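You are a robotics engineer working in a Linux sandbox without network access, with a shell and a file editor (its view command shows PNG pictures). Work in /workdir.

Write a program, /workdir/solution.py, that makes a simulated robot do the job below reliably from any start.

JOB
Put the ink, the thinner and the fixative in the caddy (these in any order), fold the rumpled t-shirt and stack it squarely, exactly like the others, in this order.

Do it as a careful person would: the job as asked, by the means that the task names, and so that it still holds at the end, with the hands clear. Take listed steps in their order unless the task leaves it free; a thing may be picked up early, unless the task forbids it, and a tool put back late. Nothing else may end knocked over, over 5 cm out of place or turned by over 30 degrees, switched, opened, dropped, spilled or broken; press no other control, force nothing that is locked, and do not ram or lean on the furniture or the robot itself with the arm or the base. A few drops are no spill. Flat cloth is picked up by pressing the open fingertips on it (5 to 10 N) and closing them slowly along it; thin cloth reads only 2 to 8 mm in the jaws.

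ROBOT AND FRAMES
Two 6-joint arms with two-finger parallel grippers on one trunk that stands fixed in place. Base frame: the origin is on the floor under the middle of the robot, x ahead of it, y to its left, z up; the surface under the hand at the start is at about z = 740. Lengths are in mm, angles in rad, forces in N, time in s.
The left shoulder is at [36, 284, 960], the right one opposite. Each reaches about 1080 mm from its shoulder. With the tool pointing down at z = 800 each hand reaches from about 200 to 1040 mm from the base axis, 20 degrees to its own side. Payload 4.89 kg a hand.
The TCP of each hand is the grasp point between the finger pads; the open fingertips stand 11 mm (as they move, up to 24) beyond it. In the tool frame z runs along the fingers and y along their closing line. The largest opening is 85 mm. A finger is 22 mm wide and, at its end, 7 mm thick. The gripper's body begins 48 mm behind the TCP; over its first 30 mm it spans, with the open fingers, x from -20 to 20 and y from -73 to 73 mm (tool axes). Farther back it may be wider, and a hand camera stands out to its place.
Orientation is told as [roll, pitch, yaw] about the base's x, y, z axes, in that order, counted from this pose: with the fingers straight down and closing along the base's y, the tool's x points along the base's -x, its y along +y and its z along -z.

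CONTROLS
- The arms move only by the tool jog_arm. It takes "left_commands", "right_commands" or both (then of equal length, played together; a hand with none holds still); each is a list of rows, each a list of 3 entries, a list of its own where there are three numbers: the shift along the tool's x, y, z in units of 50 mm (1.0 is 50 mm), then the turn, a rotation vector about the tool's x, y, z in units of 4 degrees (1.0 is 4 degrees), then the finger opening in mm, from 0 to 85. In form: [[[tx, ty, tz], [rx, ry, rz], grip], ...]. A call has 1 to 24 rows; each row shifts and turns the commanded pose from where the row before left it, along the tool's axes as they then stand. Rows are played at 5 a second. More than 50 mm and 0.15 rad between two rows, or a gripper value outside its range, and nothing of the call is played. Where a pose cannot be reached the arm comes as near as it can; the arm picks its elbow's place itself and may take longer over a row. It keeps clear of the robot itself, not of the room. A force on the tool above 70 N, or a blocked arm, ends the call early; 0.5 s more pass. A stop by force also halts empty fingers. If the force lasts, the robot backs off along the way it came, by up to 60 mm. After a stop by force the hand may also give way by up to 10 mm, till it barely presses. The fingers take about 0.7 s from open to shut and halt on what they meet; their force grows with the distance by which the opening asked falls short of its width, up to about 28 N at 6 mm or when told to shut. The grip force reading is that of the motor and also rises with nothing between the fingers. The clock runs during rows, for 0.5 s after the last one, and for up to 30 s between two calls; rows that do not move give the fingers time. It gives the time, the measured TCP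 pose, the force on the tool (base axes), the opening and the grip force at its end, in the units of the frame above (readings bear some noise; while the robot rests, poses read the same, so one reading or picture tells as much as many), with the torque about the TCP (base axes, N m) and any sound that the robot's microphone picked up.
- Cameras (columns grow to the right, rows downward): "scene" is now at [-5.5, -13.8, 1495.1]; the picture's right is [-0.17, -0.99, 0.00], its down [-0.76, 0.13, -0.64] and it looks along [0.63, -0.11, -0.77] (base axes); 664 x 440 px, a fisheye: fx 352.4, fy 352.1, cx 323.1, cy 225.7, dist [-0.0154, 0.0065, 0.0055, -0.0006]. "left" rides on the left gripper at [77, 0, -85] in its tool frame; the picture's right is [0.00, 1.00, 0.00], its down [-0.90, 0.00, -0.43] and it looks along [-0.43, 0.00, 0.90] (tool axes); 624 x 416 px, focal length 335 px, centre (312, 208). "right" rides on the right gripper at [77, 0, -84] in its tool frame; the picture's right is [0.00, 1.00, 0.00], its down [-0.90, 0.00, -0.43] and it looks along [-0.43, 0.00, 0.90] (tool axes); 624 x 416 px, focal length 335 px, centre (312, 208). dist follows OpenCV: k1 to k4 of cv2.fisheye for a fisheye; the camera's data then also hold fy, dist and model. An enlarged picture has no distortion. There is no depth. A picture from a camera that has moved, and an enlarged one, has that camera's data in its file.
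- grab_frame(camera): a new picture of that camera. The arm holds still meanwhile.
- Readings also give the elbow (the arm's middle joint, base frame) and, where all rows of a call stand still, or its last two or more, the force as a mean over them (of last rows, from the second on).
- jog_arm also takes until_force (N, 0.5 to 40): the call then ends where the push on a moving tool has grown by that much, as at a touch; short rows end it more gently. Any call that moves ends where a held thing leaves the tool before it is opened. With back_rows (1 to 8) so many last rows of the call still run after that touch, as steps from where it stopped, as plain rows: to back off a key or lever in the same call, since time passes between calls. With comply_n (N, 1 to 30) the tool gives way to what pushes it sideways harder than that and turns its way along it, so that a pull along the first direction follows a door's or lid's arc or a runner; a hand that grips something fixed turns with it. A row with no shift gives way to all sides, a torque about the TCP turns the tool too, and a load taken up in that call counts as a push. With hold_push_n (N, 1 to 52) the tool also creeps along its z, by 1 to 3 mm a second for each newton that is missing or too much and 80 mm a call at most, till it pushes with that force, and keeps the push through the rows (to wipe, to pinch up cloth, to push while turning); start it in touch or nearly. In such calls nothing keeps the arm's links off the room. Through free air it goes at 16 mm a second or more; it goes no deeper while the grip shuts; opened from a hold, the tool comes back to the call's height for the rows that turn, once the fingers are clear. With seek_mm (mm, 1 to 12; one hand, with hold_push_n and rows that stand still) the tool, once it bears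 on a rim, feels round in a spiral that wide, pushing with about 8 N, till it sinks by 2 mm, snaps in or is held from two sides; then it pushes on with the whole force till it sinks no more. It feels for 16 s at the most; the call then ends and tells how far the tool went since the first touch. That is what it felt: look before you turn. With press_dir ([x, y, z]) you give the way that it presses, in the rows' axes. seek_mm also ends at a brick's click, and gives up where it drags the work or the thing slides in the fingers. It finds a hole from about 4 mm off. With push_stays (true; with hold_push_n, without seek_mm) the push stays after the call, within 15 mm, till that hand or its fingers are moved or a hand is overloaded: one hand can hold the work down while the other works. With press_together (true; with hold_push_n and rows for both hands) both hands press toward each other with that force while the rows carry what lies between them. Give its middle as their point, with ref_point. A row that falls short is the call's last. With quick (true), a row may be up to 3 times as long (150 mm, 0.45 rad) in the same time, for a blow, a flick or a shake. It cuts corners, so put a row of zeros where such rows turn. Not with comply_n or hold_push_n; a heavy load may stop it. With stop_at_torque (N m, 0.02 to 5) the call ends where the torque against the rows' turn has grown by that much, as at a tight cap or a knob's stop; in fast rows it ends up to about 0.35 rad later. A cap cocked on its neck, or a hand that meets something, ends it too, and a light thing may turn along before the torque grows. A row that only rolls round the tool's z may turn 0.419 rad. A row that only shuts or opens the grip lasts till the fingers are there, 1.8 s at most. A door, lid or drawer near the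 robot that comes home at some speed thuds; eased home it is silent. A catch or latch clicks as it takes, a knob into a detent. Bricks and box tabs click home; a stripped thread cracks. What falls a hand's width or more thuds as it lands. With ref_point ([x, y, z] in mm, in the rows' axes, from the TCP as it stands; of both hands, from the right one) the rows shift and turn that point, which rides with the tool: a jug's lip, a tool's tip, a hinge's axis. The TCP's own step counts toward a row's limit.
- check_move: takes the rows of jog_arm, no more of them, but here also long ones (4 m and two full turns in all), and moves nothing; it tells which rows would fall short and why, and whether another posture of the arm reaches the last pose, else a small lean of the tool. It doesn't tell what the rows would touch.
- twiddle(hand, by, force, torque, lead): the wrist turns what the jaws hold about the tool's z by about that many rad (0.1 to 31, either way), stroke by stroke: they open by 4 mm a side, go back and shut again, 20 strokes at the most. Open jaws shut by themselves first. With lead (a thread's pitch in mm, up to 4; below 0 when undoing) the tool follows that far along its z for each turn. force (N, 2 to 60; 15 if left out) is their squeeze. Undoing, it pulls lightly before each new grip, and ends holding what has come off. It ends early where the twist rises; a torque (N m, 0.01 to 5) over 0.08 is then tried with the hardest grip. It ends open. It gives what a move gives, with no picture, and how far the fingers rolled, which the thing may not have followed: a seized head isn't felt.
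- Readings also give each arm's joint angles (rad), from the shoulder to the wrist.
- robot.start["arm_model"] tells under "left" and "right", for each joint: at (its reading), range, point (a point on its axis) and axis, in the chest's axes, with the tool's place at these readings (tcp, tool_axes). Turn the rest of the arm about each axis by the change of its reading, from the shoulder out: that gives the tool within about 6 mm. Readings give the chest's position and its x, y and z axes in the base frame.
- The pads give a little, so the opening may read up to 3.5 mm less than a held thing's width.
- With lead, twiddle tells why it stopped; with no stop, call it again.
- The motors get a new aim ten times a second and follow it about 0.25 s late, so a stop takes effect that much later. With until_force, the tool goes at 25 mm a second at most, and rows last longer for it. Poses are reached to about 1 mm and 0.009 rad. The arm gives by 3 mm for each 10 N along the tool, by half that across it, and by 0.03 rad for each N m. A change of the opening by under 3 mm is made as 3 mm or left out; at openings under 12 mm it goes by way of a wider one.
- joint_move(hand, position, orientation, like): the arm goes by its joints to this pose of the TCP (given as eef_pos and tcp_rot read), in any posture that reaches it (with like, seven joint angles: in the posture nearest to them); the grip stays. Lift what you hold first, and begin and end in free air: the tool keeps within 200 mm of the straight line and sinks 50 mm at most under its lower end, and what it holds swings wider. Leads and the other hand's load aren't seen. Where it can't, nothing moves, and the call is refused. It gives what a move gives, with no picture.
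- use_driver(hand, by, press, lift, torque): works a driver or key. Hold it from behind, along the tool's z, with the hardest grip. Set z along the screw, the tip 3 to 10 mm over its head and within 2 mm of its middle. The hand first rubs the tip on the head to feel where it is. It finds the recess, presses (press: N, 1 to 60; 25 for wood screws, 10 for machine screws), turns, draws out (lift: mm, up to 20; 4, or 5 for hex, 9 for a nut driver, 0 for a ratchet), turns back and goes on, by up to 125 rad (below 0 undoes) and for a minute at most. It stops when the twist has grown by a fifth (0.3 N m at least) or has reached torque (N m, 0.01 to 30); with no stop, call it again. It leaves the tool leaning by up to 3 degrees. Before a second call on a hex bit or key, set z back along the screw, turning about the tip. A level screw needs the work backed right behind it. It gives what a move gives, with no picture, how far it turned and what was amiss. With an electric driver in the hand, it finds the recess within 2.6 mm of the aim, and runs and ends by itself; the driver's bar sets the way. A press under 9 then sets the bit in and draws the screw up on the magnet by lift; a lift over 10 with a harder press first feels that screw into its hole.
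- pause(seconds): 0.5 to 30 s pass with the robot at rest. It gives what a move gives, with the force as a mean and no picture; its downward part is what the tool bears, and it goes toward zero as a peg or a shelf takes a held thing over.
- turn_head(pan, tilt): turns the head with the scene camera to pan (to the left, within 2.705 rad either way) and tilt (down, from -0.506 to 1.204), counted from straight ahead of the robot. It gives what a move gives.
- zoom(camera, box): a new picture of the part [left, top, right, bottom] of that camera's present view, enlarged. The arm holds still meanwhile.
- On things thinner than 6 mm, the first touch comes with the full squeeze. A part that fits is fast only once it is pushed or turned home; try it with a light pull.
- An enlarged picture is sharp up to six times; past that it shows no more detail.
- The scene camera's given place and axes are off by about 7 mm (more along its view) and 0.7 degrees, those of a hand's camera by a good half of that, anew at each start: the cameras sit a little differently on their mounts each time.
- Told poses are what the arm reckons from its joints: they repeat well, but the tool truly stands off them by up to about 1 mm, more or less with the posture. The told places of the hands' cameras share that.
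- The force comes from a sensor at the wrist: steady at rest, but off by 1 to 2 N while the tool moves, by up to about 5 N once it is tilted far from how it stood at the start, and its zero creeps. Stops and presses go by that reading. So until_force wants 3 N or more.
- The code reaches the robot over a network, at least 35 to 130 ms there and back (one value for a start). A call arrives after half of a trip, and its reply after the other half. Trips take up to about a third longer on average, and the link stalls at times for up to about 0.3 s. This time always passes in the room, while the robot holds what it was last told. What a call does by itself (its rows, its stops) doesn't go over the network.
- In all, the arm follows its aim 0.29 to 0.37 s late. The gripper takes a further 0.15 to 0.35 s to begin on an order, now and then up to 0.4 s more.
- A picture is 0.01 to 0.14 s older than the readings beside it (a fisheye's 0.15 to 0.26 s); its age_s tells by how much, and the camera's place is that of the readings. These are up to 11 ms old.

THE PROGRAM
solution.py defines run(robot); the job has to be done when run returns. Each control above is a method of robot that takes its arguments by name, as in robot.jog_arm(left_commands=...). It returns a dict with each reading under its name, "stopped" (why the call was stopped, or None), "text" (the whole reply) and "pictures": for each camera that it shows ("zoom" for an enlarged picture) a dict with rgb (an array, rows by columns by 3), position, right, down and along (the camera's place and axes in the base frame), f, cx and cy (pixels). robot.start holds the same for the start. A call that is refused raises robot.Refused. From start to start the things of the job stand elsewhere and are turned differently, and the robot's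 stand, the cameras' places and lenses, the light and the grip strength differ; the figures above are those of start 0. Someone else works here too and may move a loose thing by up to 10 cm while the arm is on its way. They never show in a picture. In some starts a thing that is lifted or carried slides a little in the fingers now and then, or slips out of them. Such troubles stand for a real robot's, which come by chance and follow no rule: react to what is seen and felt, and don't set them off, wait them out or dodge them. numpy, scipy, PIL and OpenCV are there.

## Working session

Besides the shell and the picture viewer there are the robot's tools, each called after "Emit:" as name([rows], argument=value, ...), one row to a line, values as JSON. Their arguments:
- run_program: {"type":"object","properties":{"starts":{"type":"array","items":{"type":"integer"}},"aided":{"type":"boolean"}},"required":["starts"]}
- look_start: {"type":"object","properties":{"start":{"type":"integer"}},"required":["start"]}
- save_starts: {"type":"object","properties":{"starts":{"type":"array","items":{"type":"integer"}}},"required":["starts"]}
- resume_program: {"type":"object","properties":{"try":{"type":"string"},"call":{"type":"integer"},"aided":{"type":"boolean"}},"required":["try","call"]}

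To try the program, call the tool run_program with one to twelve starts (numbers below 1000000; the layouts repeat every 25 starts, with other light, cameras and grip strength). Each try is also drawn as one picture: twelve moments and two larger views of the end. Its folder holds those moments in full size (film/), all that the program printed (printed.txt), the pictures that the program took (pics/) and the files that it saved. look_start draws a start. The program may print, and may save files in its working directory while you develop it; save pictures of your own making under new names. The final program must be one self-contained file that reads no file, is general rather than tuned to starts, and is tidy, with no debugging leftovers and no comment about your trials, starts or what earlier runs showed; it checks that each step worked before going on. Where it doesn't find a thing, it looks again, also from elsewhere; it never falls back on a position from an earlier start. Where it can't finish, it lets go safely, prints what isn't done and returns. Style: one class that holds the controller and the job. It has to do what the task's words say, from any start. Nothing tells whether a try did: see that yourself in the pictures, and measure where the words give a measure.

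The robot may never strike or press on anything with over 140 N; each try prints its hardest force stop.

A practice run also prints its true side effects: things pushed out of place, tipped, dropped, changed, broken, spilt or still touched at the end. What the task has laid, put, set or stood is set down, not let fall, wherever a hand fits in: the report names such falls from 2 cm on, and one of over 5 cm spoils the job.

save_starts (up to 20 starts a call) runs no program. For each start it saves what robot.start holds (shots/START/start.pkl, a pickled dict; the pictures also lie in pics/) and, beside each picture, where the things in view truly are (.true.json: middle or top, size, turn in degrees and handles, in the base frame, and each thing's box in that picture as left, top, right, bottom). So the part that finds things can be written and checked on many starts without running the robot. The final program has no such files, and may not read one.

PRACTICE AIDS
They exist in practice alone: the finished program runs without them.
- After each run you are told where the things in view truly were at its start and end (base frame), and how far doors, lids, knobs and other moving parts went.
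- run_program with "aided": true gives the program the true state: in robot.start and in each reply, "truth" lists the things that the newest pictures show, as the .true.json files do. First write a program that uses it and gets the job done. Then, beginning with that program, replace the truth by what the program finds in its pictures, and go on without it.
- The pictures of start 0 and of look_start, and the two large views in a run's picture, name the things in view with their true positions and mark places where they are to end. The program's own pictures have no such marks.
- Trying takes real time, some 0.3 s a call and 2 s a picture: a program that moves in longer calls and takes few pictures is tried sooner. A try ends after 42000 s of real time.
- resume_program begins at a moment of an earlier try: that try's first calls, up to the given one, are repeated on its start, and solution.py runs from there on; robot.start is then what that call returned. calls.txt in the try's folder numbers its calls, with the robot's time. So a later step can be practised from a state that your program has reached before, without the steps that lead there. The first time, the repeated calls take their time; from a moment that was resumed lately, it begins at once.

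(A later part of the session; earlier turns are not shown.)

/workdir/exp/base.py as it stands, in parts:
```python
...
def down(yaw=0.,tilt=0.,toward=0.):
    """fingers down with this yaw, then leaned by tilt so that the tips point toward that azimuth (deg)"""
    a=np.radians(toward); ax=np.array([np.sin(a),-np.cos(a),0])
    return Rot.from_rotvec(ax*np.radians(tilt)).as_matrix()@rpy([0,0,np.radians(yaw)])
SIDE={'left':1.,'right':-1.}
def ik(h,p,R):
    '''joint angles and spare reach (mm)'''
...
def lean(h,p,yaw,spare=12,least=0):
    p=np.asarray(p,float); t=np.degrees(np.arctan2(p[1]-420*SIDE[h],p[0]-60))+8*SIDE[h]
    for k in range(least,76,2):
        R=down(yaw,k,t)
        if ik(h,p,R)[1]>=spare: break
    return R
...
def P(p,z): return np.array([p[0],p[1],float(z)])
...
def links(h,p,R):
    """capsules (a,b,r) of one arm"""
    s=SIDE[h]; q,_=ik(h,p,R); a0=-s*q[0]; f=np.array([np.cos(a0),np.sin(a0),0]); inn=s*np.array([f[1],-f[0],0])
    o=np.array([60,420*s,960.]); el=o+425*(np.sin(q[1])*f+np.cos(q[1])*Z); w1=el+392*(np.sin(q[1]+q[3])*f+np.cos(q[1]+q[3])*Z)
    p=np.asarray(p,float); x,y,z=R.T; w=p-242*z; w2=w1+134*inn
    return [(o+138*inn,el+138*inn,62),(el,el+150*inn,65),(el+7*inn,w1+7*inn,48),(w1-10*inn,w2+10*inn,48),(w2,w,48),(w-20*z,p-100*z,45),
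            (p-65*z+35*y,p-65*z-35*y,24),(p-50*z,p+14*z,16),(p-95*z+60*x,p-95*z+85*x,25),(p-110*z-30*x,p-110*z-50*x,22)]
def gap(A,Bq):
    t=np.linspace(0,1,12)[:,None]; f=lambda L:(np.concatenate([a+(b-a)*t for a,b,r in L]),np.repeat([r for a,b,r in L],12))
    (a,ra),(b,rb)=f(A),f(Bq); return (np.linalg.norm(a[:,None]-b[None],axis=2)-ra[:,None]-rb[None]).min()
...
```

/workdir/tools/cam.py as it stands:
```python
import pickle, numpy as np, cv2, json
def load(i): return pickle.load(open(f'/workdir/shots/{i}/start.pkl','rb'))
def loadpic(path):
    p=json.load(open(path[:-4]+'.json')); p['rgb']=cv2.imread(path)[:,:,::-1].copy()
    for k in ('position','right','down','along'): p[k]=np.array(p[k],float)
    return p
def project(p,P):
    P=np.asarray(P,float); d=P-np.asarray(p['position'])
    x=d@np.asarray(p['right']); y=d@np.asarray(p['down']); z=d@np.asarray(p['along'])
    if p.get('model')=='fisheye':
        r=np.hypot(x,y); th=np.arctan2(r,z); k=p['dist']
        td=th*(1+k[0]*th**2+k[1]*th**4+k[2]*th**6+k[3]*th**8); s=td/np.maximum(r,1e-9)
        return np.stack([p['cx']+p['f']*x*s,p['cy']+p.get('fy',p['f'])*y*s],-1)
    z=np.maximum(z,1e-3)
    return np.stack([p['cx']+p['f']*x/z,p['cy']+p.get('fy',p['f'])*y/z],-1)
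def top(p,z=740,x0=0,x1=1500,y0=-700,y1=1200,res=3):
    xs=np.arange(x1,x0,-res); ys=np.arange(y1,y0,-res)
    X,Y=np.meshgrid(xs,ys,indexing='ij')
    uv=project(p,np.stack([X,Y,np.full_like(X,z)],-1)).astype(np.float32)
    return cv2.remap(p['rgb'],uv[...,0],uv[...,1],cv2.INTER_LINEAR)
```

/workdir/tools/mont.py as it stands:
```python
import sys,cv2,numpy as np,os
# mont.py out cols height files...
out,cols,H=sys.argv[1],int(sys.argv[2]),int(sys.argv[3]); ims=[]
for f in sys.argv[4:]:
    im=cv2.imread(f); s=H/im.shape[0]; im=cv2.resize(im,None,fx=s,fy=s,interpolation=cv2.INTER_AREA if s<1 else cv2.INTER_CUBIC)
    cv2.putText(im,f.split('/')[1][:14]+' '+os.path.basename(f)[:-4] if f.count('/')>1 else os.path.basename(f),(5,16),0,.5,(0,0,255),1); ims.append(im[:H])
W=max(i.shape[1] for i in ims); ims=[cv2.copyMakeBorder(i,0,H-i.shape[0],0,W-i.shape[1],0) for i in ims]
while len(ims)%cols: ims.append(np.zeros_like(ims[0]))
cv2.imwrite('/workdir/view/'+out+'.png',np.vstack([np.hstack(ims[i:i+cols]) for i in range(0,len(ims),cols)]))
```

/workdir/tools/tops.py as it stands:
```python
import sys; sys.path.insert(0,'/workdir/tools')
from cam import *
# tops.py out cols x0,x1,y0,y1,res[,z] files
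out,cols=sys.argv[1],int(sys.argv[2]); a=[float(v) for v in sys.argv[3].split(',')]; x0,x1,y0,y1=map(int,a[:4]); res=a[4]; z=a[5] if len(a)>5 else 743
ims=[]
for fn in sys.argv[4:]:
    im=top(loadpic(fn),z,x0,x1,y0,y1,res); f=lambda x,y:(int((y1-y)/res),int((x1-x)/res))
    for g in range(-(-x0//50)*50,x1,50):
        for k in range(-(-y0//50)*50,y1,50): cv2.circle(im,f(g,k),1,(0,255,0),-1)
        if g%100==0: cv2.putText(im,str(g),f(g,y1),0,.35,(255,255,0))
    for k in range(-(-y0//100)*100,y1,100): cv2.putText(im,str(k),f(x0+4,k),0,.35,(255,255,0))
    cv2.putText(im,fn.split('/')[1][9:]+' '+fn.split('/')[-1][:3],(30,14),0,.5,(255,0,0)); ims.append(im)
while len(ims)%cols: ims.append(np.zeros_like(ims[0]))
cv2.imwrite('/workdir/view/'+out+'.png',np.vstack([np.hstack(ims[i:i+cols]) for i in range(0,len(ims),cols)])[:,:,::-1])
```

View /workdir/view/m.png

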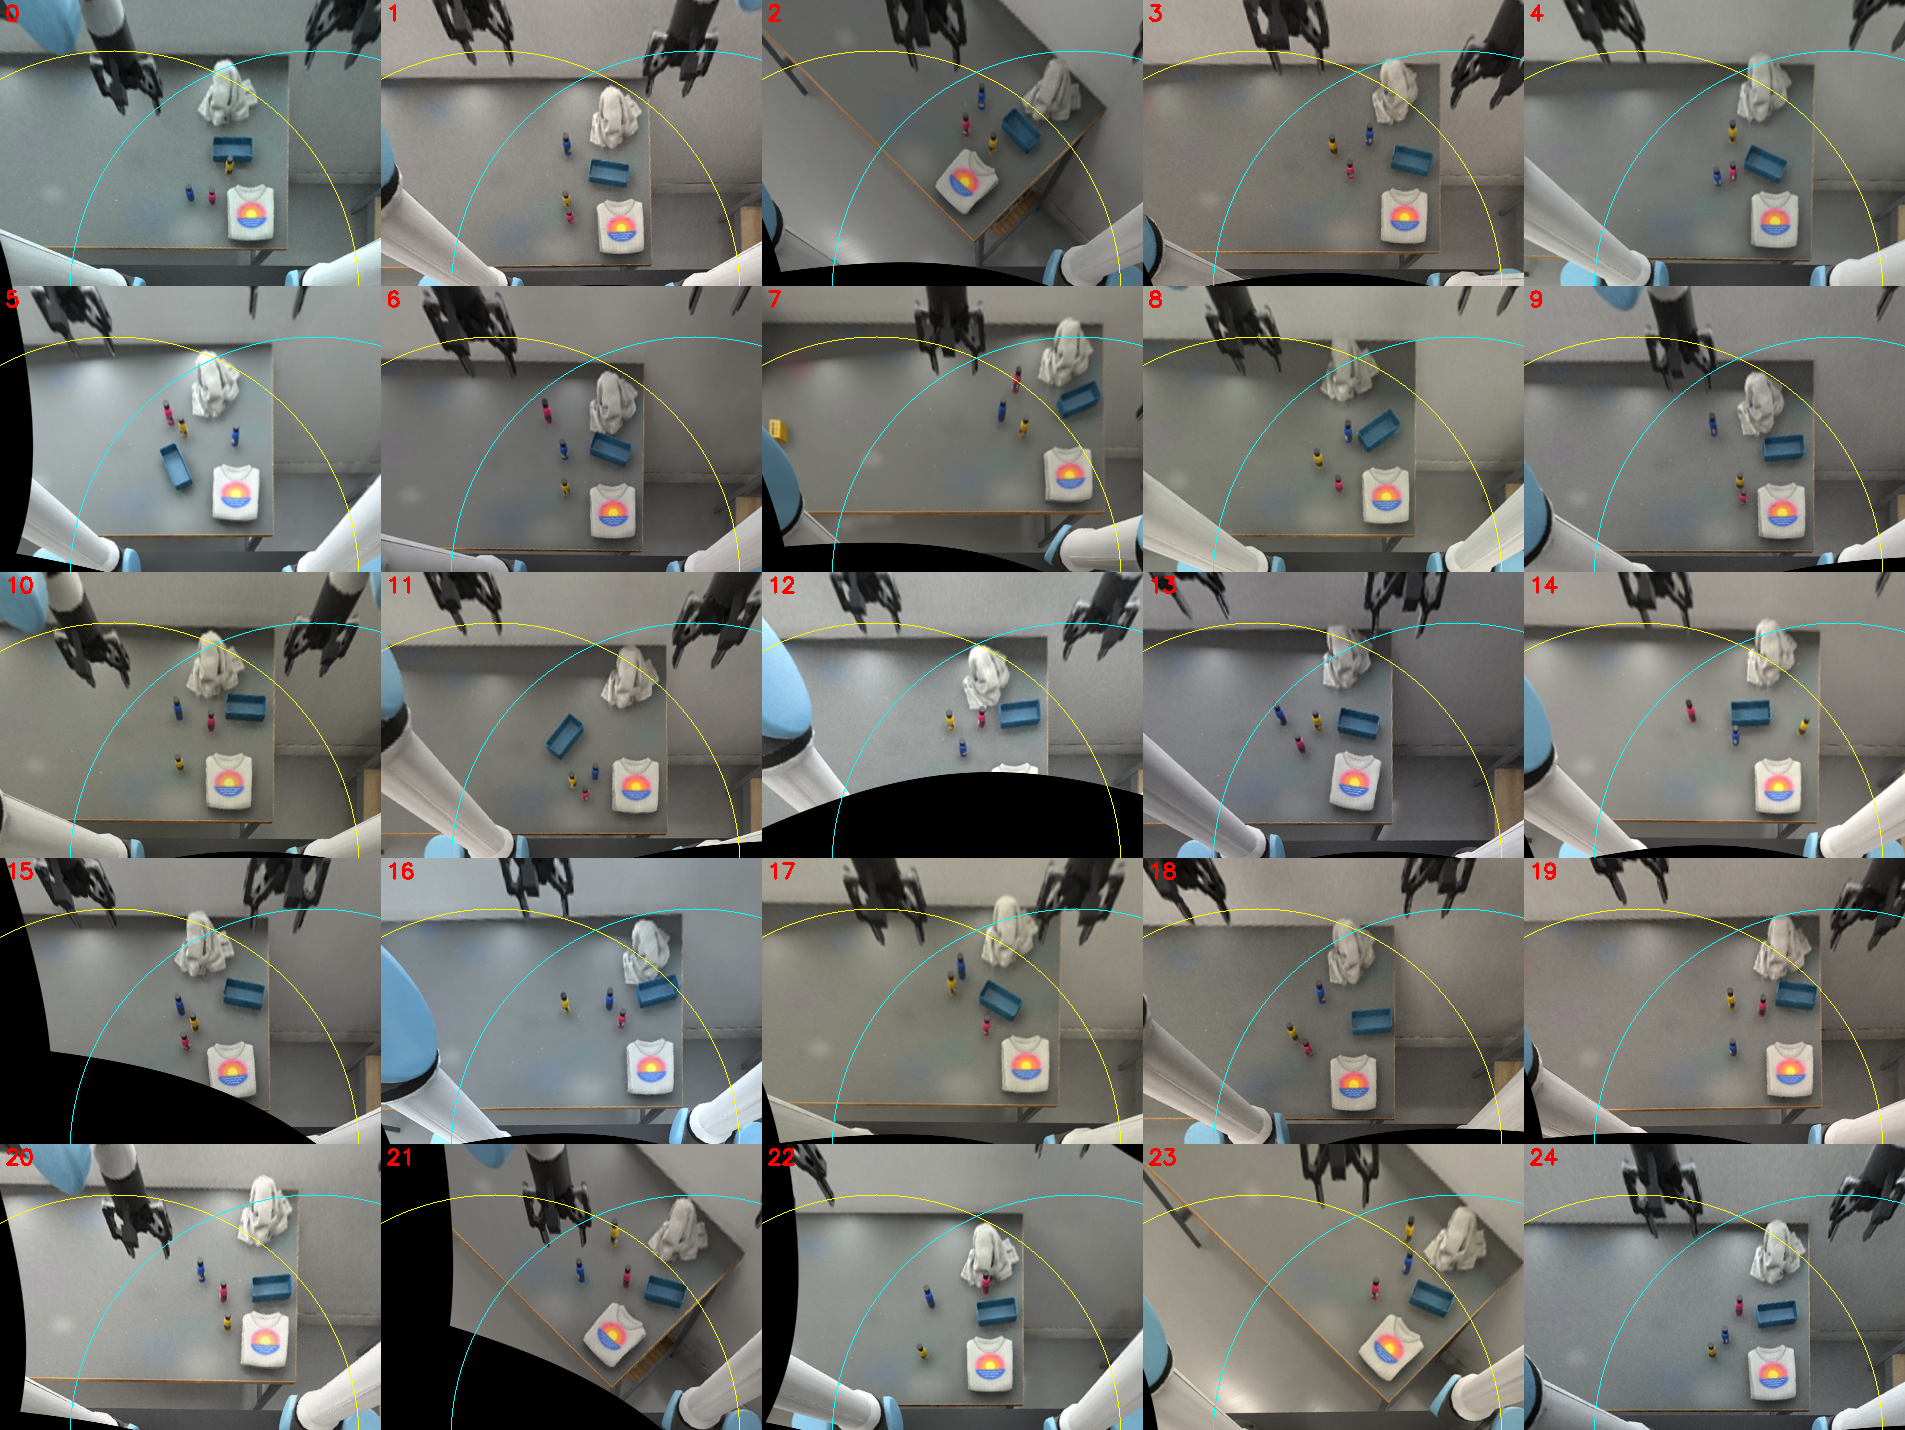

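```bash
cd /workdir; python3 - <<'E'
import json,numpy as np
for i in (6,9,12,15,21):
    T=json.load(open(f'/workdir/shots/{i}/pics/000_scene.true.json'))['things']
    print(i,[(o['name'],o.get('centre')) for o in T])
print(json.load(open(f'/workdir/shots/0/pics/000_scene.true.json'))['things'][-3:])
E
cat start0/pics/000_scene.json; python3 -c "
import pickle;s=pickle.load(open('/workdir/shots/0/start.pkl','rb'));print([k for k in s]);print({k:(v if k!='rgb' else v.shape) for k,v in s['pictures']['scene'].items()})"
```

```text
6 [('ink', [744.0, 202.0, 777.0]), ('paint caddy', None), ('thinner', [440.0, 124.0, 777.0]), ('fixative', [592.0, 133.0, 777.0]), ('painted t-shirt', [788.0, -60.0, 772.0]), ('caddy', [610.0, -57.0, 757.0])]
9 [('ink', [403.0, -5.0, 777.0]), ('paint caddy', None), ('thinner', [466.0, 9.0, 777.0]), ('fixative', [689.0, 116.0, 777.0]), ('painted t-shirt', [782.0, -73.0, 772.0]), ('caddy', [611.0, -167.0, 757.0]), ('folded white t-shirt', [353.0, -160.0, 771.0])]
12 [('ink', [639.0, -25.0, 777.0]), ('paint caddy', None), ('thinner', [627.0, 100.0, 777.0]), ('fixative', [521.0, 51.0, 777.0]), ('painted t-shirt', [805.0, -41.0, 772.0]), ('caddy', [664.0, -178.0, 757.0]), ('folded white t-shirt', [353.0, -160.0, 771.0]), ('folded white t-shirt', [363.0, -156.0, 750.0])]
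15 [('ink', [506.0, 92.0, 777.0]), ('paint caddy', None), ('thinner', [579.0, 56.0, 777.0]), ('fixative', [649.0, 112.0, 777.0]), ('painted t-shirt', [882.0, 21.0, 772.0]), ('folded white t-shirt', [398.0, -94.0, 771.0]), ('folded white t-shirt', [410.0, -86.0, 750.0]), ('caddy', [708.0, -143.0, 757.0])]
21 [('ink', [713.0, -131.0, 777.0]), ('paint caddy', None), ('thinner', [888.0, -80.0, 777.0]), ('fixative', [738.0, 57.0, 777.0]), ('painted t-shirt', [887.0, -342.0, 772.0]), ('folded white t-shirt', [486.0, -82.0, 771.0]), ('folded white t-shirt', [497.0, -86.0, 750.0]), ('caddy', [666.0, -289.0, 757.0])]
[{'name': 'folded white t-shirt', 'centre': [384.0, -141.0, 771.0], 'size': [189.0, 229.0, 21.0], 'yaw': -88.0, 'tilt': 0, 'foot_top_z': [761.0, 782.0], 'box': [307, 244, 399, 331]}, {'name': 'caddy', 'centre': [640.0, -65.0, 757.0], 'size': [160.0, 75.0, 35.0], 'yaw': -90.0, 'tilt': 0, 'foot_top_z': [740.0, 775.0], 'box': [275, 194, 336, 229]}, {'name': 'folded white t-shirt', 'centre': [394.0, -137.0, 750.0], 'size': [189.0, 229.0, 21.0], 'yaw': -91.0, 'tilt': 0, 'foot_top_z': [738.0, 762.0], 'box': [306, 261, 391, 332]}]
{"position": [-5.5, -13.8, 1495.1], "right": [-0.1688, -0.9856, 0.0], "down": [-0.7611, 0.1304, -0.6354], "along": [0.6262, -0.1073, -0.7722], "f": 352.4, "cx": 323.1, "cy": 225.7, "fy": 352.1, "dist": [-0.0154, 0.0065, 0.0055, -0.0006], "model": "fisheye", "age_s": 0.244}['stopped', 'text', 'clock', 'left_eef_pos', 'left_tcp_rot', 'left_contact_force', 'left_ft_torque', 'left_gripper_width', 'left_grasp_force', 'left_joint angles', 'left_elbow', 'right_eef_pos', 'right_tcp_rot', 'right_contact_force', 'right_ft_torque', 'right_gripper_width', 'right_grasp_force', 'right_joint angles', 'right_elbow', 'chest position', 'chest axes', 'head pan, tilt',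 'pictures', 'arm_model']
{'position': array([  -5.5,  -13.8, 1495.1]), 'right': array([-0.1688, -0.9856,  0.    ]), 'down': array([-0.7611,  0.1304, -0.6354]), 'along': array([ 0.6262, -0.1073, -0.7722]), 'f': 352.4, 'cx': 323.1, 'cy': 225.7, 'fy': 352.1, 'dist': array([-0.0154,  0.0065,  0.0055, -0.0006]), 'model': 'fisheye', 'age_s': 0.244, 'rgb': (440, 664, 3)}
```

```bash
cd /workdir; cat > tools/feas.py <<'E'
import sys,os,json,numpy as np
os.chdir('/tmp'); exec(open('/workdir/exp/base.py').read())
def layout(i):
    T=json.load(open(f'/workdir/shots/{i}/pics/000_scene.true.json'))['things']; g=lambda n:[o for o in T if o['name']==n]
    ps=g('folded white t-shirt'); p=max(ps,key=lambda o:o['centre'][2]) if ps else dict(centre=[345,-70,0],yaw=-90); c=g('caddy')[0]
    return np.array(p['centre'][:2]),np.radians(p['yaw']+90),np.array(c['centre'][:2]),np.radians(c['yaw']+90),(np.radians(-45) if i in(2,21,23) else 0)
def need(r,z):
    for k in range(0,91,2):
        R=down(0,k,8); 
        if ik('left',np.array([60+r,420,z])-24*R[:,2],R)[1]>=10: return k
    return 120
RR=np.arange(400,1250,5); TT={z:np.array([need(r,z) for r in RR]) for z in(742,1070,1190)}
if __name__=='__main__': print([(r,TT[742][i],TT[1190][i]) for i,r in enumerate(RR) if r%20==0 and 700<r<1120])
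def tilt(h,p,z=742): return np.interp(np.hypot(p[...,0]-60,p[...,1]-420*SIDE[h]),RR,TT[z])
def boxd(p,c,a,hx,hy):
    d=p-c; u=np.abs(d[...,0]*np.cos(a)+d[...,1]*np.sin(a))-hx; v=np.abs(-d[...,0]*np.sin(a)+d[...,1]*np.cos(a))-hy
    return np.hypot(np.maximum(u,0),np.maximum(v,0))+np.minimum(np.maximum(u,v),0)
half=np.array([(0,55),(30,100),(60,145),(85,185),(112,225),(150,212),(185,195),(230,156),(280,156),(330,156),(390,156),(445,156),(445,80),(445,0),(220,0),(0,0)],float)
def G(h1,p1,h2,p2):
    f=lambda h,p:links(h,*(lambda R:(P(p,742)-24*R[:,2],R))(lean(h,P(p,766),-45*SIDE[h])))
    return gap(f(h1,p1),f(h2,p2))
def solve(i,slide):
    pc,pa,cc,ca,ta=layout(i); u=np.array([np.cos(ta),np.sin(ta)]); u0=pc@u-140
    X,Y,T=[a.ravel() for a in np.meshgrid(np.arange(250,1000,15),np.arange(-150,750,15),np.radians(np.arange(-80,81,5)))]
    o=np.stack([X,Y],1); e=np.stack([np.cos(T),np.sin(T)],1); n=np.stack([-e[:,1],e[:,0]],1); pt=lambda a,l,sh=0:o+a*e+(l+sh)*n
    def clear(pts,sh=0):
        m=np.full(len(o),999.)
        for a,l in pts: q=pt(a,l,sh); m=np.minimum.reduce([m,boxd(q,pc,pa,118,100)-10,boxd(q,cc,ca,38,80)-25,q@u-u0-15,u0+780-q@u])
        return m
    ok=clear(np.vstack([half,half*[1,-1]]))>0
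    lay=np.maximum.reduce([tilt('left',pt(435,146)),tilt('right',pt(435,-146)),.55*tilt('left',pt(-10,146),1190),.55*tilt('right',pt(-10,-146),1190)])
    best=[]
    for sh in ([0] if not slide else [-40,-80,-120]):
        k=ok&(clear(np.vstack([half,np.minimum(half,[999,98])*[1,-1]]),sh)>0)
        base=np.maximum.reduce([lay,tilt('left',pt(415,78,sh)),tilt('right',pt(415,-78,sh)),tilt('right',pt(60,-78,sh))])
        for h1,h2 in(('right','left'),('left','right')):
          for h3,h4 in(('right','left'),('left','right')):
            c=np.maximum.reduce([base,tilt(h1,pt(140,-190)),tilt(h1,pt(140,-10)),tilt(h2,pt(425,-140)),tilt(h2,pt(425,-55)),tilt(h3,pt(140,185,sh)),tilt(h4,pt(425,140,sh))])+np.abs(T)*.5; c[~k]=999
            for j in np.argsort(c)[:400:8]:
                if c[j]>70: break
                g=min(G(h1,pt(140,-190)[j],h2,pt(425,-140)[j]),G(h1,pt(140,-10)[j],h2,pt(425,-55)[j]),G(h3,pt(140,185,sh)[j],h4,pt(425,140,sh)[j]),G(h3,pt(140,10,sh)[j],h4,pt(425,55,sh)[j]))
                if g>20: best.append((round(c[j]),int(X[j]),int(Y[j]),int(round(np.degrees(T[j]))),sh,h1[0]+h3[0],int(g))); break
    return sorted(best)[:2]
if __name__=='__main__':
  for i in range(25):
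    a=solve(i,0); print(i,a,solve(i,1)[:1] if not a or a[0][0]>25 else '')
E
python3 tools/feas.py 2>&1 | sed 's/np.int64//g'
```

```text
[((720), (0), (0)), ((740), (0), (0)), ((760), (0), (2)), ((780), (0), (6)), ((800), (0), (10)), ((820), (0), (12)), ((840), (0), (16)), ((860), (0), (20)), ((880), (0), (24)), ((900), (0), (26)), ((920), (2), (30)), ((940), (6), (34)), ((960), (10), (38)), ((980), (16), (42)), ((1000), (20), (46)), ((1020), (26), (52)), ((1040), (34), (58)), ((1060), (42), (68)), ((1080), (120), (120)), ((1100), (120), (120))]
0 [(0, 265, 240, 0, 0, 'lr', 31), (0, 265, 240, 0, 0, 'rr', 31)] 
1 [(0, 250, 240, 0, 0, 'rr', 33), (0, 295, 225, 0, 0, 'lr', 28)] 
Traceback (most recent call last):
  File "/workdir/tools/feas.py", line 46, in <module>
    a=solve(i,0); print(i,a,solve(i,1)[:1] if not a or a[0][0]>25 else '')
  File "/workdir/tools/feas.py", line 41, in solve
    g=min(G(h1,pt(140,-190)[j],h2,pt(425,-140)[j]),G(h1,pt(140,-10)[j],h2,pt(425,-55)[j]),G(h3,pt(140,185,sh)[j],h4,pt(425,140,sh)[j]),G(h3,pt(140,10,sh)[j],h4,pt(425,55,sh)[j]))
          ~^^^^^^^^^^^^^^^^^^^^^^^^^^^^^^^^^^^^^^^
  File "/workdir/tools/feas.py", line 21, in G
    return gap(f(h1,p1),f(h2,p2))
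               ~^^^^^^^
  File "/workdir/tools/feas.py", line 20, in <lambda>
    f=lambda h,p:links(h,*(lambda R:(P(p,742)-24*R[:,2],R))(lean(h,P(p,766),-45*SIDE[h])))
                 ~~~~~^^^^^^^^^^^^^^^^^^^^^^^^^^^^^^^^^^^^^^^^^^^^^^^^^^^^^^^^^^^^^^^^^^^^
  File "<string>", line 105, in links
TypeError: 'NoneType' object is not subscriptable
```

```bash
cd /workdir; python3 - <<'E'
s=open('tools/feas.py').read()
s=s.replace("    return gap(f(h1,p1),f(h2,p2))","    try: return gap(f(h1,p1),f(h2,p2))\n    except TypeError: return -99")
s=s.replace("def tilt(h,p,z=742): return np.interp(np.hypot(p[...,0]-60,p[...,1]-420*SIDE[h]),RR,TT[z])","def tilt(h,p,z=742): r=np.hypot(p[...,0]-60,p[...,1]-420*SIDE[h]); return np.interp(r,RR,TT[z])+99*(r<250)")
open('tools/feas.py','w').write(s)
E
python3 tools/feas.py 2>&1 | sed 's/np.int64//g' | tail -25
```

```text
0 [(0, 325, 210, 0, 0, 'lr', 26), (0, 325, 210, 0, 0, 'rr', 26)] 
1 [(3, 310, 435, -45, 0, 'll', 162), (5, 340, 225, 5, 0, 'rr', 54)] 
2 [(35, 790, 390, -80, 0, 'll', 173)] [(42, 805, 390, -80, -40, 'll', 173)]
3 [(0, 280, 180, -15, 0, 'll', 101), (0, 280, 180, -15, 0, 'rl', 62)] 
4 [(0, 310, 405, -45, 0, 'll', 158), (0, 325, 210, 0, 0, 'rr', 26)] 
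5 [(16, 400, 135, 20, 0, 'rr', 78), (17, 550, -150, 10, 0, 'lr', 21)] 
6 [(0, 280, 375, -40, 0, 'll', 148), (6, 355, 225, 5, 0, 'rr', 59)] 
7 [(0, 370, -45, 0, 0, 'll', 52), (0, 385, 105, 0, 0, 'lr', 38)] 
8 [(0, 325, 210, 5, 0, 'rr', 35), (3, 385, 405, -50, 0, 'll', 162)] 
9 [(0, 265, 270, -25, 0, 'll', 116), (0, 370, 150, 0, 0, 'rr', 31)] 
10 [(5, 400, 405, -50, 0, 'll', 160), (13, 310, 285, -5, 0, 'lr', 59)] 
11 [(0, 295, 210, -25, 0, 'll', 109), (0, 295, 210, -25, 0, 'rl', 24)] 
12 [(0, 265, 225, -20, 0, 'll', 108), (0, 265, 225, -20, 0, 'rl', 32)] 
13 [(18, 385, 510, -50, 0, 'll', 162), (28, 355, 315, 10, 0, 'rr', 59)] 
14 [(0, 265, 360, -35, 0, 'll', 139), (5, 385, 180, 5, 0, 'rr', 40)] 
15 [(0, 355, 375, -45, 0, 'll', 151), (8, 295, 285, -15, 0, 'lr', 22)] 
16 [(0, 265, 360, -35, 0, 'll', 139), (4, 445, 105, 0, 0, 'rr', 22)] 
17 [(0, 325, 195, 0, 0, 'rr', 29), (0, 355, 180, 0, 0, 'lr', 27)] 
18 [(10, 310, 480, -45, 0, 'll', 163), (15, 505, -135, 35, 0, 'rr', 106)] 
19 [(0, 295, 150, -15, 0, 'll', 98), (0, 295, 150, -15, 0, 'rl', 64)] 
20 [(0, 340, 165, 0, 0, 'rr', 34), (0, 355, 195, 0, 0, 'lr', 23)] 
21 [(35, 745, 300, -80, 0, 'll', 173)] [(43, 640, 240, -45, -120, 'll', 123)]
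22 [(4, 280, 420, -40, 0, 'll', 154), (6, 355, 225, 5, 0, 'rr', 59)] 
23 [(22, 565, 15, 0, 0, 'lr', 22), (28, 565, 165, -40, 0, 'll', 112)] 
24 [(0, 250, 330, -30, 0, 'll', 130), (0, 325, 210, 0, 0, 'lr', 26)] 
```

```bash
cd /workdir; R=runs/008_start144/pics; python3 tools/mont.py m 3 416 $R/100_left.png $R/108_zoom.png $R/110_zoom.png $R/117_right.png $R/120_right.png $R/122_zoom.png
```

```text
(no output)
```

View /workdir/view/m.png

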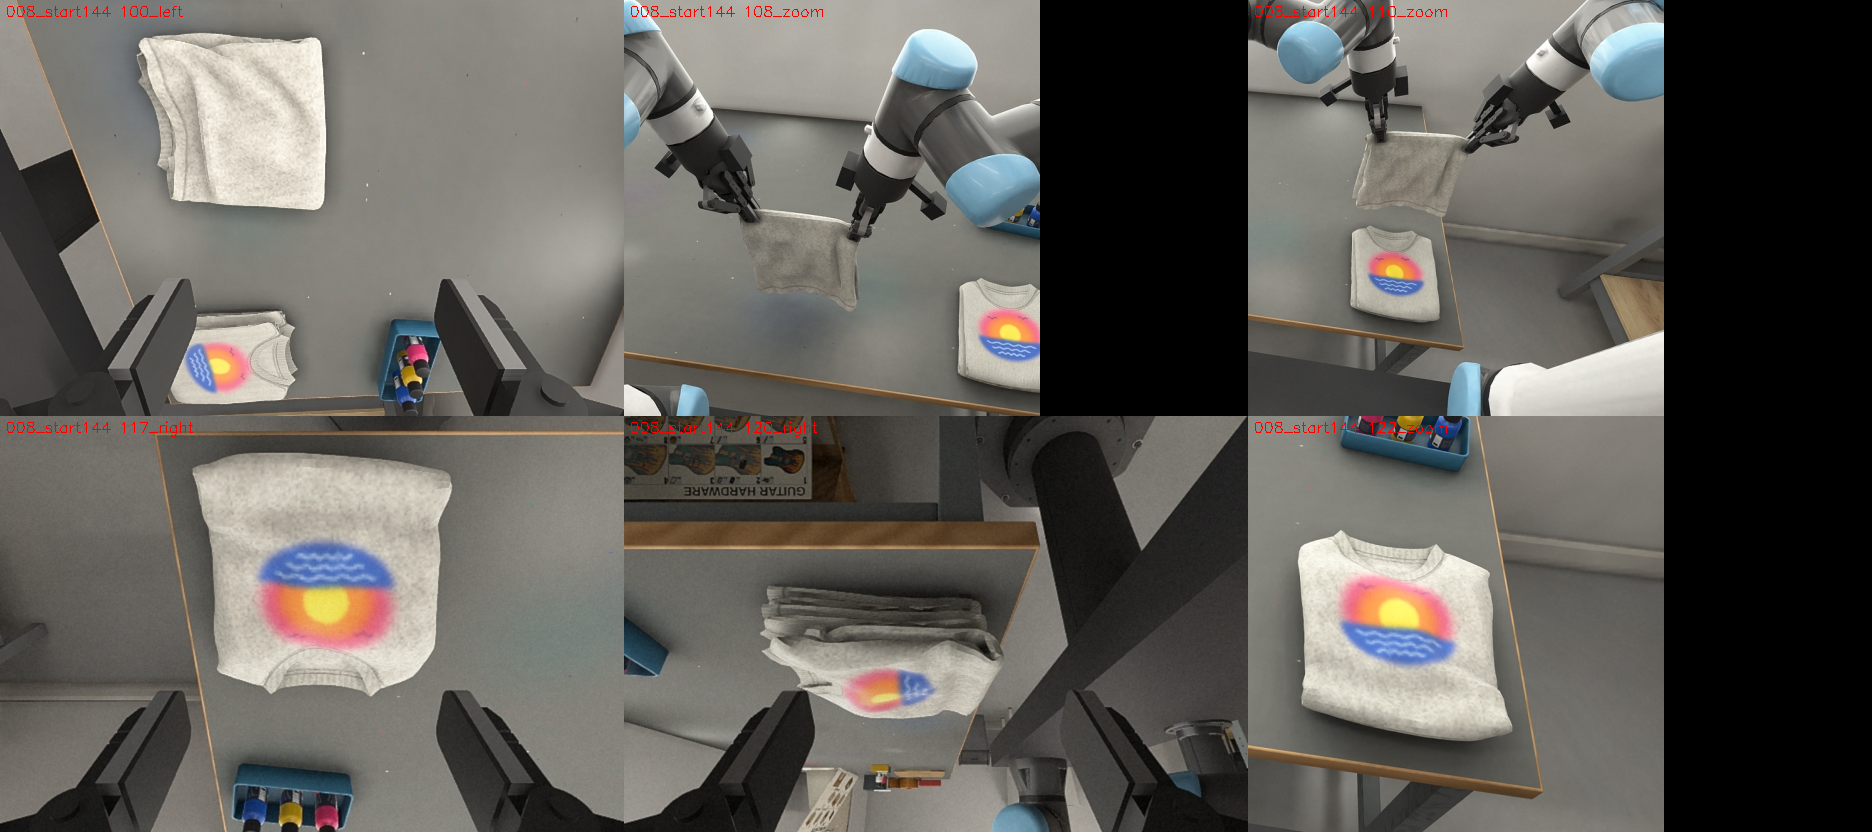

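```bash
cd /workdir; R=runs/008_start144/pics; python3 tools/tops.py a 3 220,560,-370,-50,0.8,795 $R/117_right.png $R/122_zoom.png;  python3 tools/tops.py b 3 220,560,-370,-50,0.8,778 $R/110_zoom.png $R/027_right.png $R/100_left.png; python3 -c "
import cv2,numpy as np
cv2.imwrite('view/m.png',np.vstack([cv2.imread('view/a.png'),cv2.imread('view/b.png')]))"; python3 - <<'E'
import sys,glob; sys.path.insert(0,'tools')
from cam import *
# hand camera error: cap centre against truth
T=[(641,-100),(669,26.5),(478,21)]
for s in (19,44,69,94,119,144,169,194,219,244,269,294):
    fs=[f for f in sorted(glob.glob(f'runs/008_start{s}/pics/0[0-2]*_*t.png')) if '000_' not in f]; out=[]
    for f,t in zip(fs[::2],T):
        p=loadpic(f); im=top(p,814,t[0]-20,t[0]+20,t[1]-20,t[1]+20,.5).max(2); m=im<.5*(im.min()+np.median(im)); m=cv2.morphologyEx(m.astype(np.uint8),cv2.MORPH_OPEN,np.ones((15,15)))
        i,j=np.nonzero(m); out.append((f[-9:-8],round(20-i.mean()*.5,1),round(20-j.mean()*.5,1)))
    print(s,[(a,float(b),float(c)) for a,b,c in out])
E
```

```text
19 [('r', nan, nan), ('r', nan, nan), ('r', nan, nan)]
44 [('r', nan, nan), ('r', nan, nan), ('r', -7.5, -7.0)]
69 [('r', nan, nan), ('r', nan, nan), ('r', 1.1, -6.8)]
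94 [('r', nan, nan), ('r', nan, nan), ('r', -2.6, -6.0)]
119 [('r', nan, nan), ('r', nan, nan), ('r', -6.5, -7.5)]
144 [('r', nan, nan), ('r', nan, nan), ('r', -5.4, -6.5)]
169 [('r', -3.1, -5.4), ('r', -3.2, -8.2), ('r', -1.0, -3.3)]
194 [('r', nan, nan), ('r', nan, nan), ('r', -7.3, -3.2)]
219 [('r', nan, nan), ('r', nan, nan), ('r', -5.6, -6.1)]
244 [('r', -8.2, -6.3), ('r', -7.4, -8.2), ('r', -4.7, -3.3)]
269 [('r', nan, nan), ('r', nan, nan), ('r', -4.1, -3.7)]
294 [('r', -5.6, -6.4), ('r', -5.1, -7.0), ('r', -3.1, -5.5)]<stdin>:9: RuntimeWarning: Mean of empty slice.
numpy/_core/_methods.py:144: RuntimeWarning: invalid value encountered in scalar divide
  ret = ret.dtype.type(ret / rcount)
```

View /workdir/view/m.png

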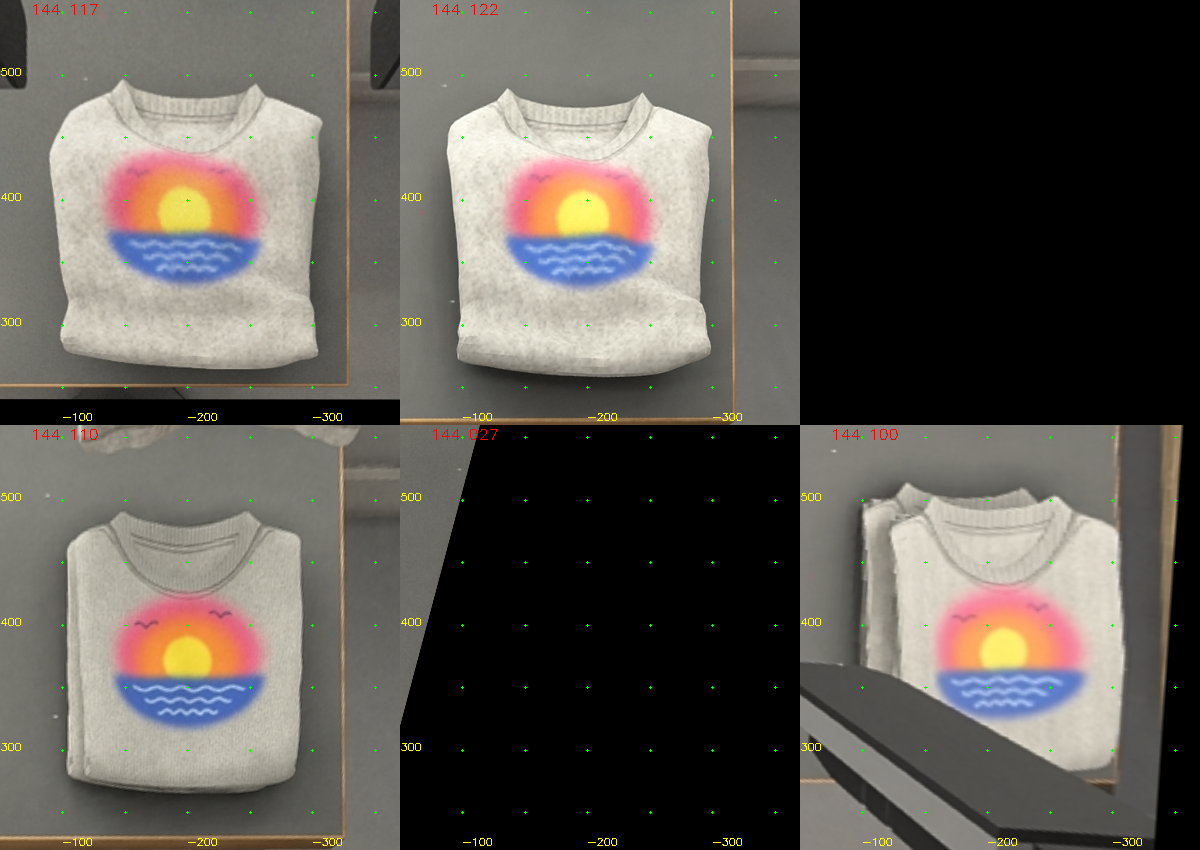

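```bash
cd /workdir; python3 tools/mont.py m 3 330 runs/008_start144/pics/0{05,10,16,21,27,32}_right.png $(ls runs/008_start244/pics/0[0-2]*_right.png | sed -n '2p;4p;5p')
```

```text
(no output)
```

View /workdir/view/m.png

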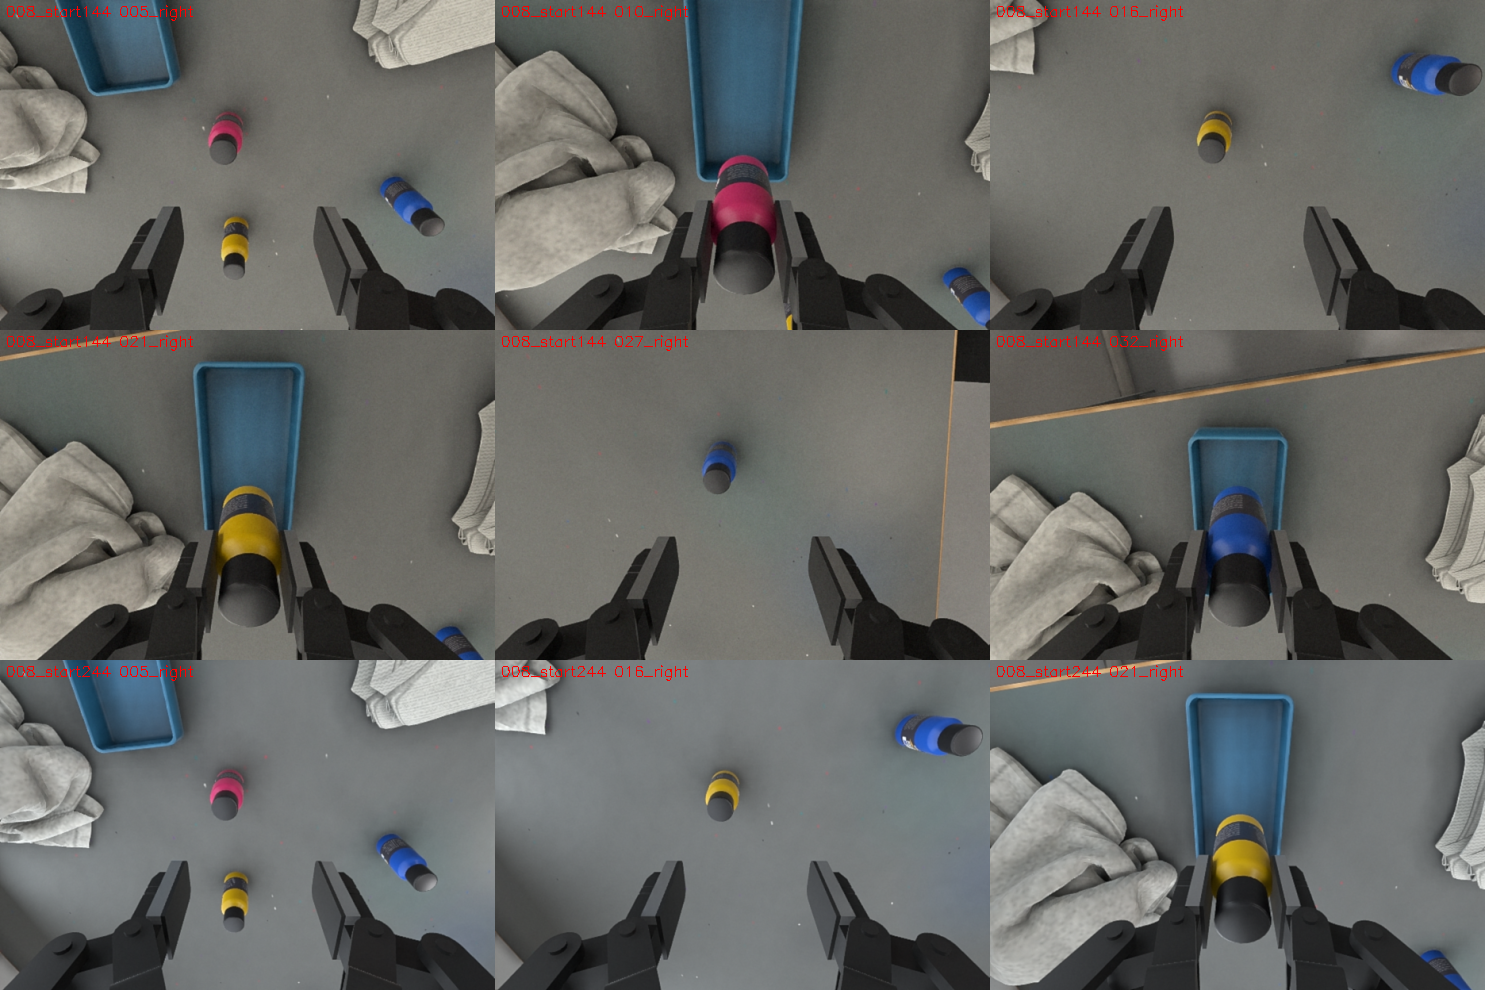

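```bash
cd /workdir
ls runs/005_start*/pics/*.png runs/004*/pics/*.png runs/003*/pics/*.png | xargs -n1 | sed 's/runs.//; s/.pics//' | tr '\n' ' '
```

```text
003_start2/000_left.png 003_start2/000_right.png 003_start2/000_scene.png 004_start0/000_left.png 004_start0/000_right.png 004_start0/000_scene.png 004_start0/003_right.png 004_start0/006_right.png 004_start0/007_zoom.png 004_start0/009_zoom.png 004_start0/012_right.png 004_start0/014_right.png 004_start0/021_scene.png 005_start0/000_left.png 005_start0/000_right.png 005_start0/000_scene.png 005_start0/020_right.png 005_start0/021_left.png 005_start0/026_scene.png 005_start0/028_scene.png 005_start0/030_scene.png 005_start0/032_scene.png 005_start0/033_zoom.png 005_start0/034_left.png 005_start0/035_right.png 005_start1/000_left.png 005_start1/000_right.png 005_start1/000_scene.png 005_start1/004_right.png 005_start1/005_left.png 005_start1/010_scene.png 005_start1/012_scene.png 005_start1/014_scene.png 005_start1/016_scene.png 005_start1/017_zoom.png 005_start1/018_left.png 005_start1/019_right.png 005_start22/000_left.png 005_start22/000_right.png 005_start22/000_scene.png 005_start22/004_right.png 005_start22/005_left.png 005_start22/010_scene.png 005_start22/012_scene.png 005_start22/014_scene.png 005_start22/016_scene.png 005_start22/017_zoom.png 005_start22/018_left.png 005_start22/019_right.png 005_start6/000_left.png 005_start6/000_right.png 005_start6/000_scene.png 005_start6/004_right.png 005_start6/005_left.png 005_start6/010_scene.png 005_start6/012_scene.png 005_start6/014_scene.png 005_start6/016_scene.png 005_start6/017_zoom.png 005_start6/018_left.png 005_start6/019_right.png 
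```

```bash
cd /workdir; R=runs/004_start0/pics; python3 tools/tops.py m 4 660,1040,-230,150,1.0,746 $R/003_right.png $R/006_right.png $R/012_right.png $R/014_right.png; python3 -c "
import json
for k in ('003','006','012','014'): print(json.load(open('$R/'+k+'_right.json'))['position'])"
```

```text
[688.8, -40.7, 1052.8]
[722.9, -41.2, 984.5]
[323.5, -140.7, 1034.0]
[262.1, -141.8, 1084.2]
```

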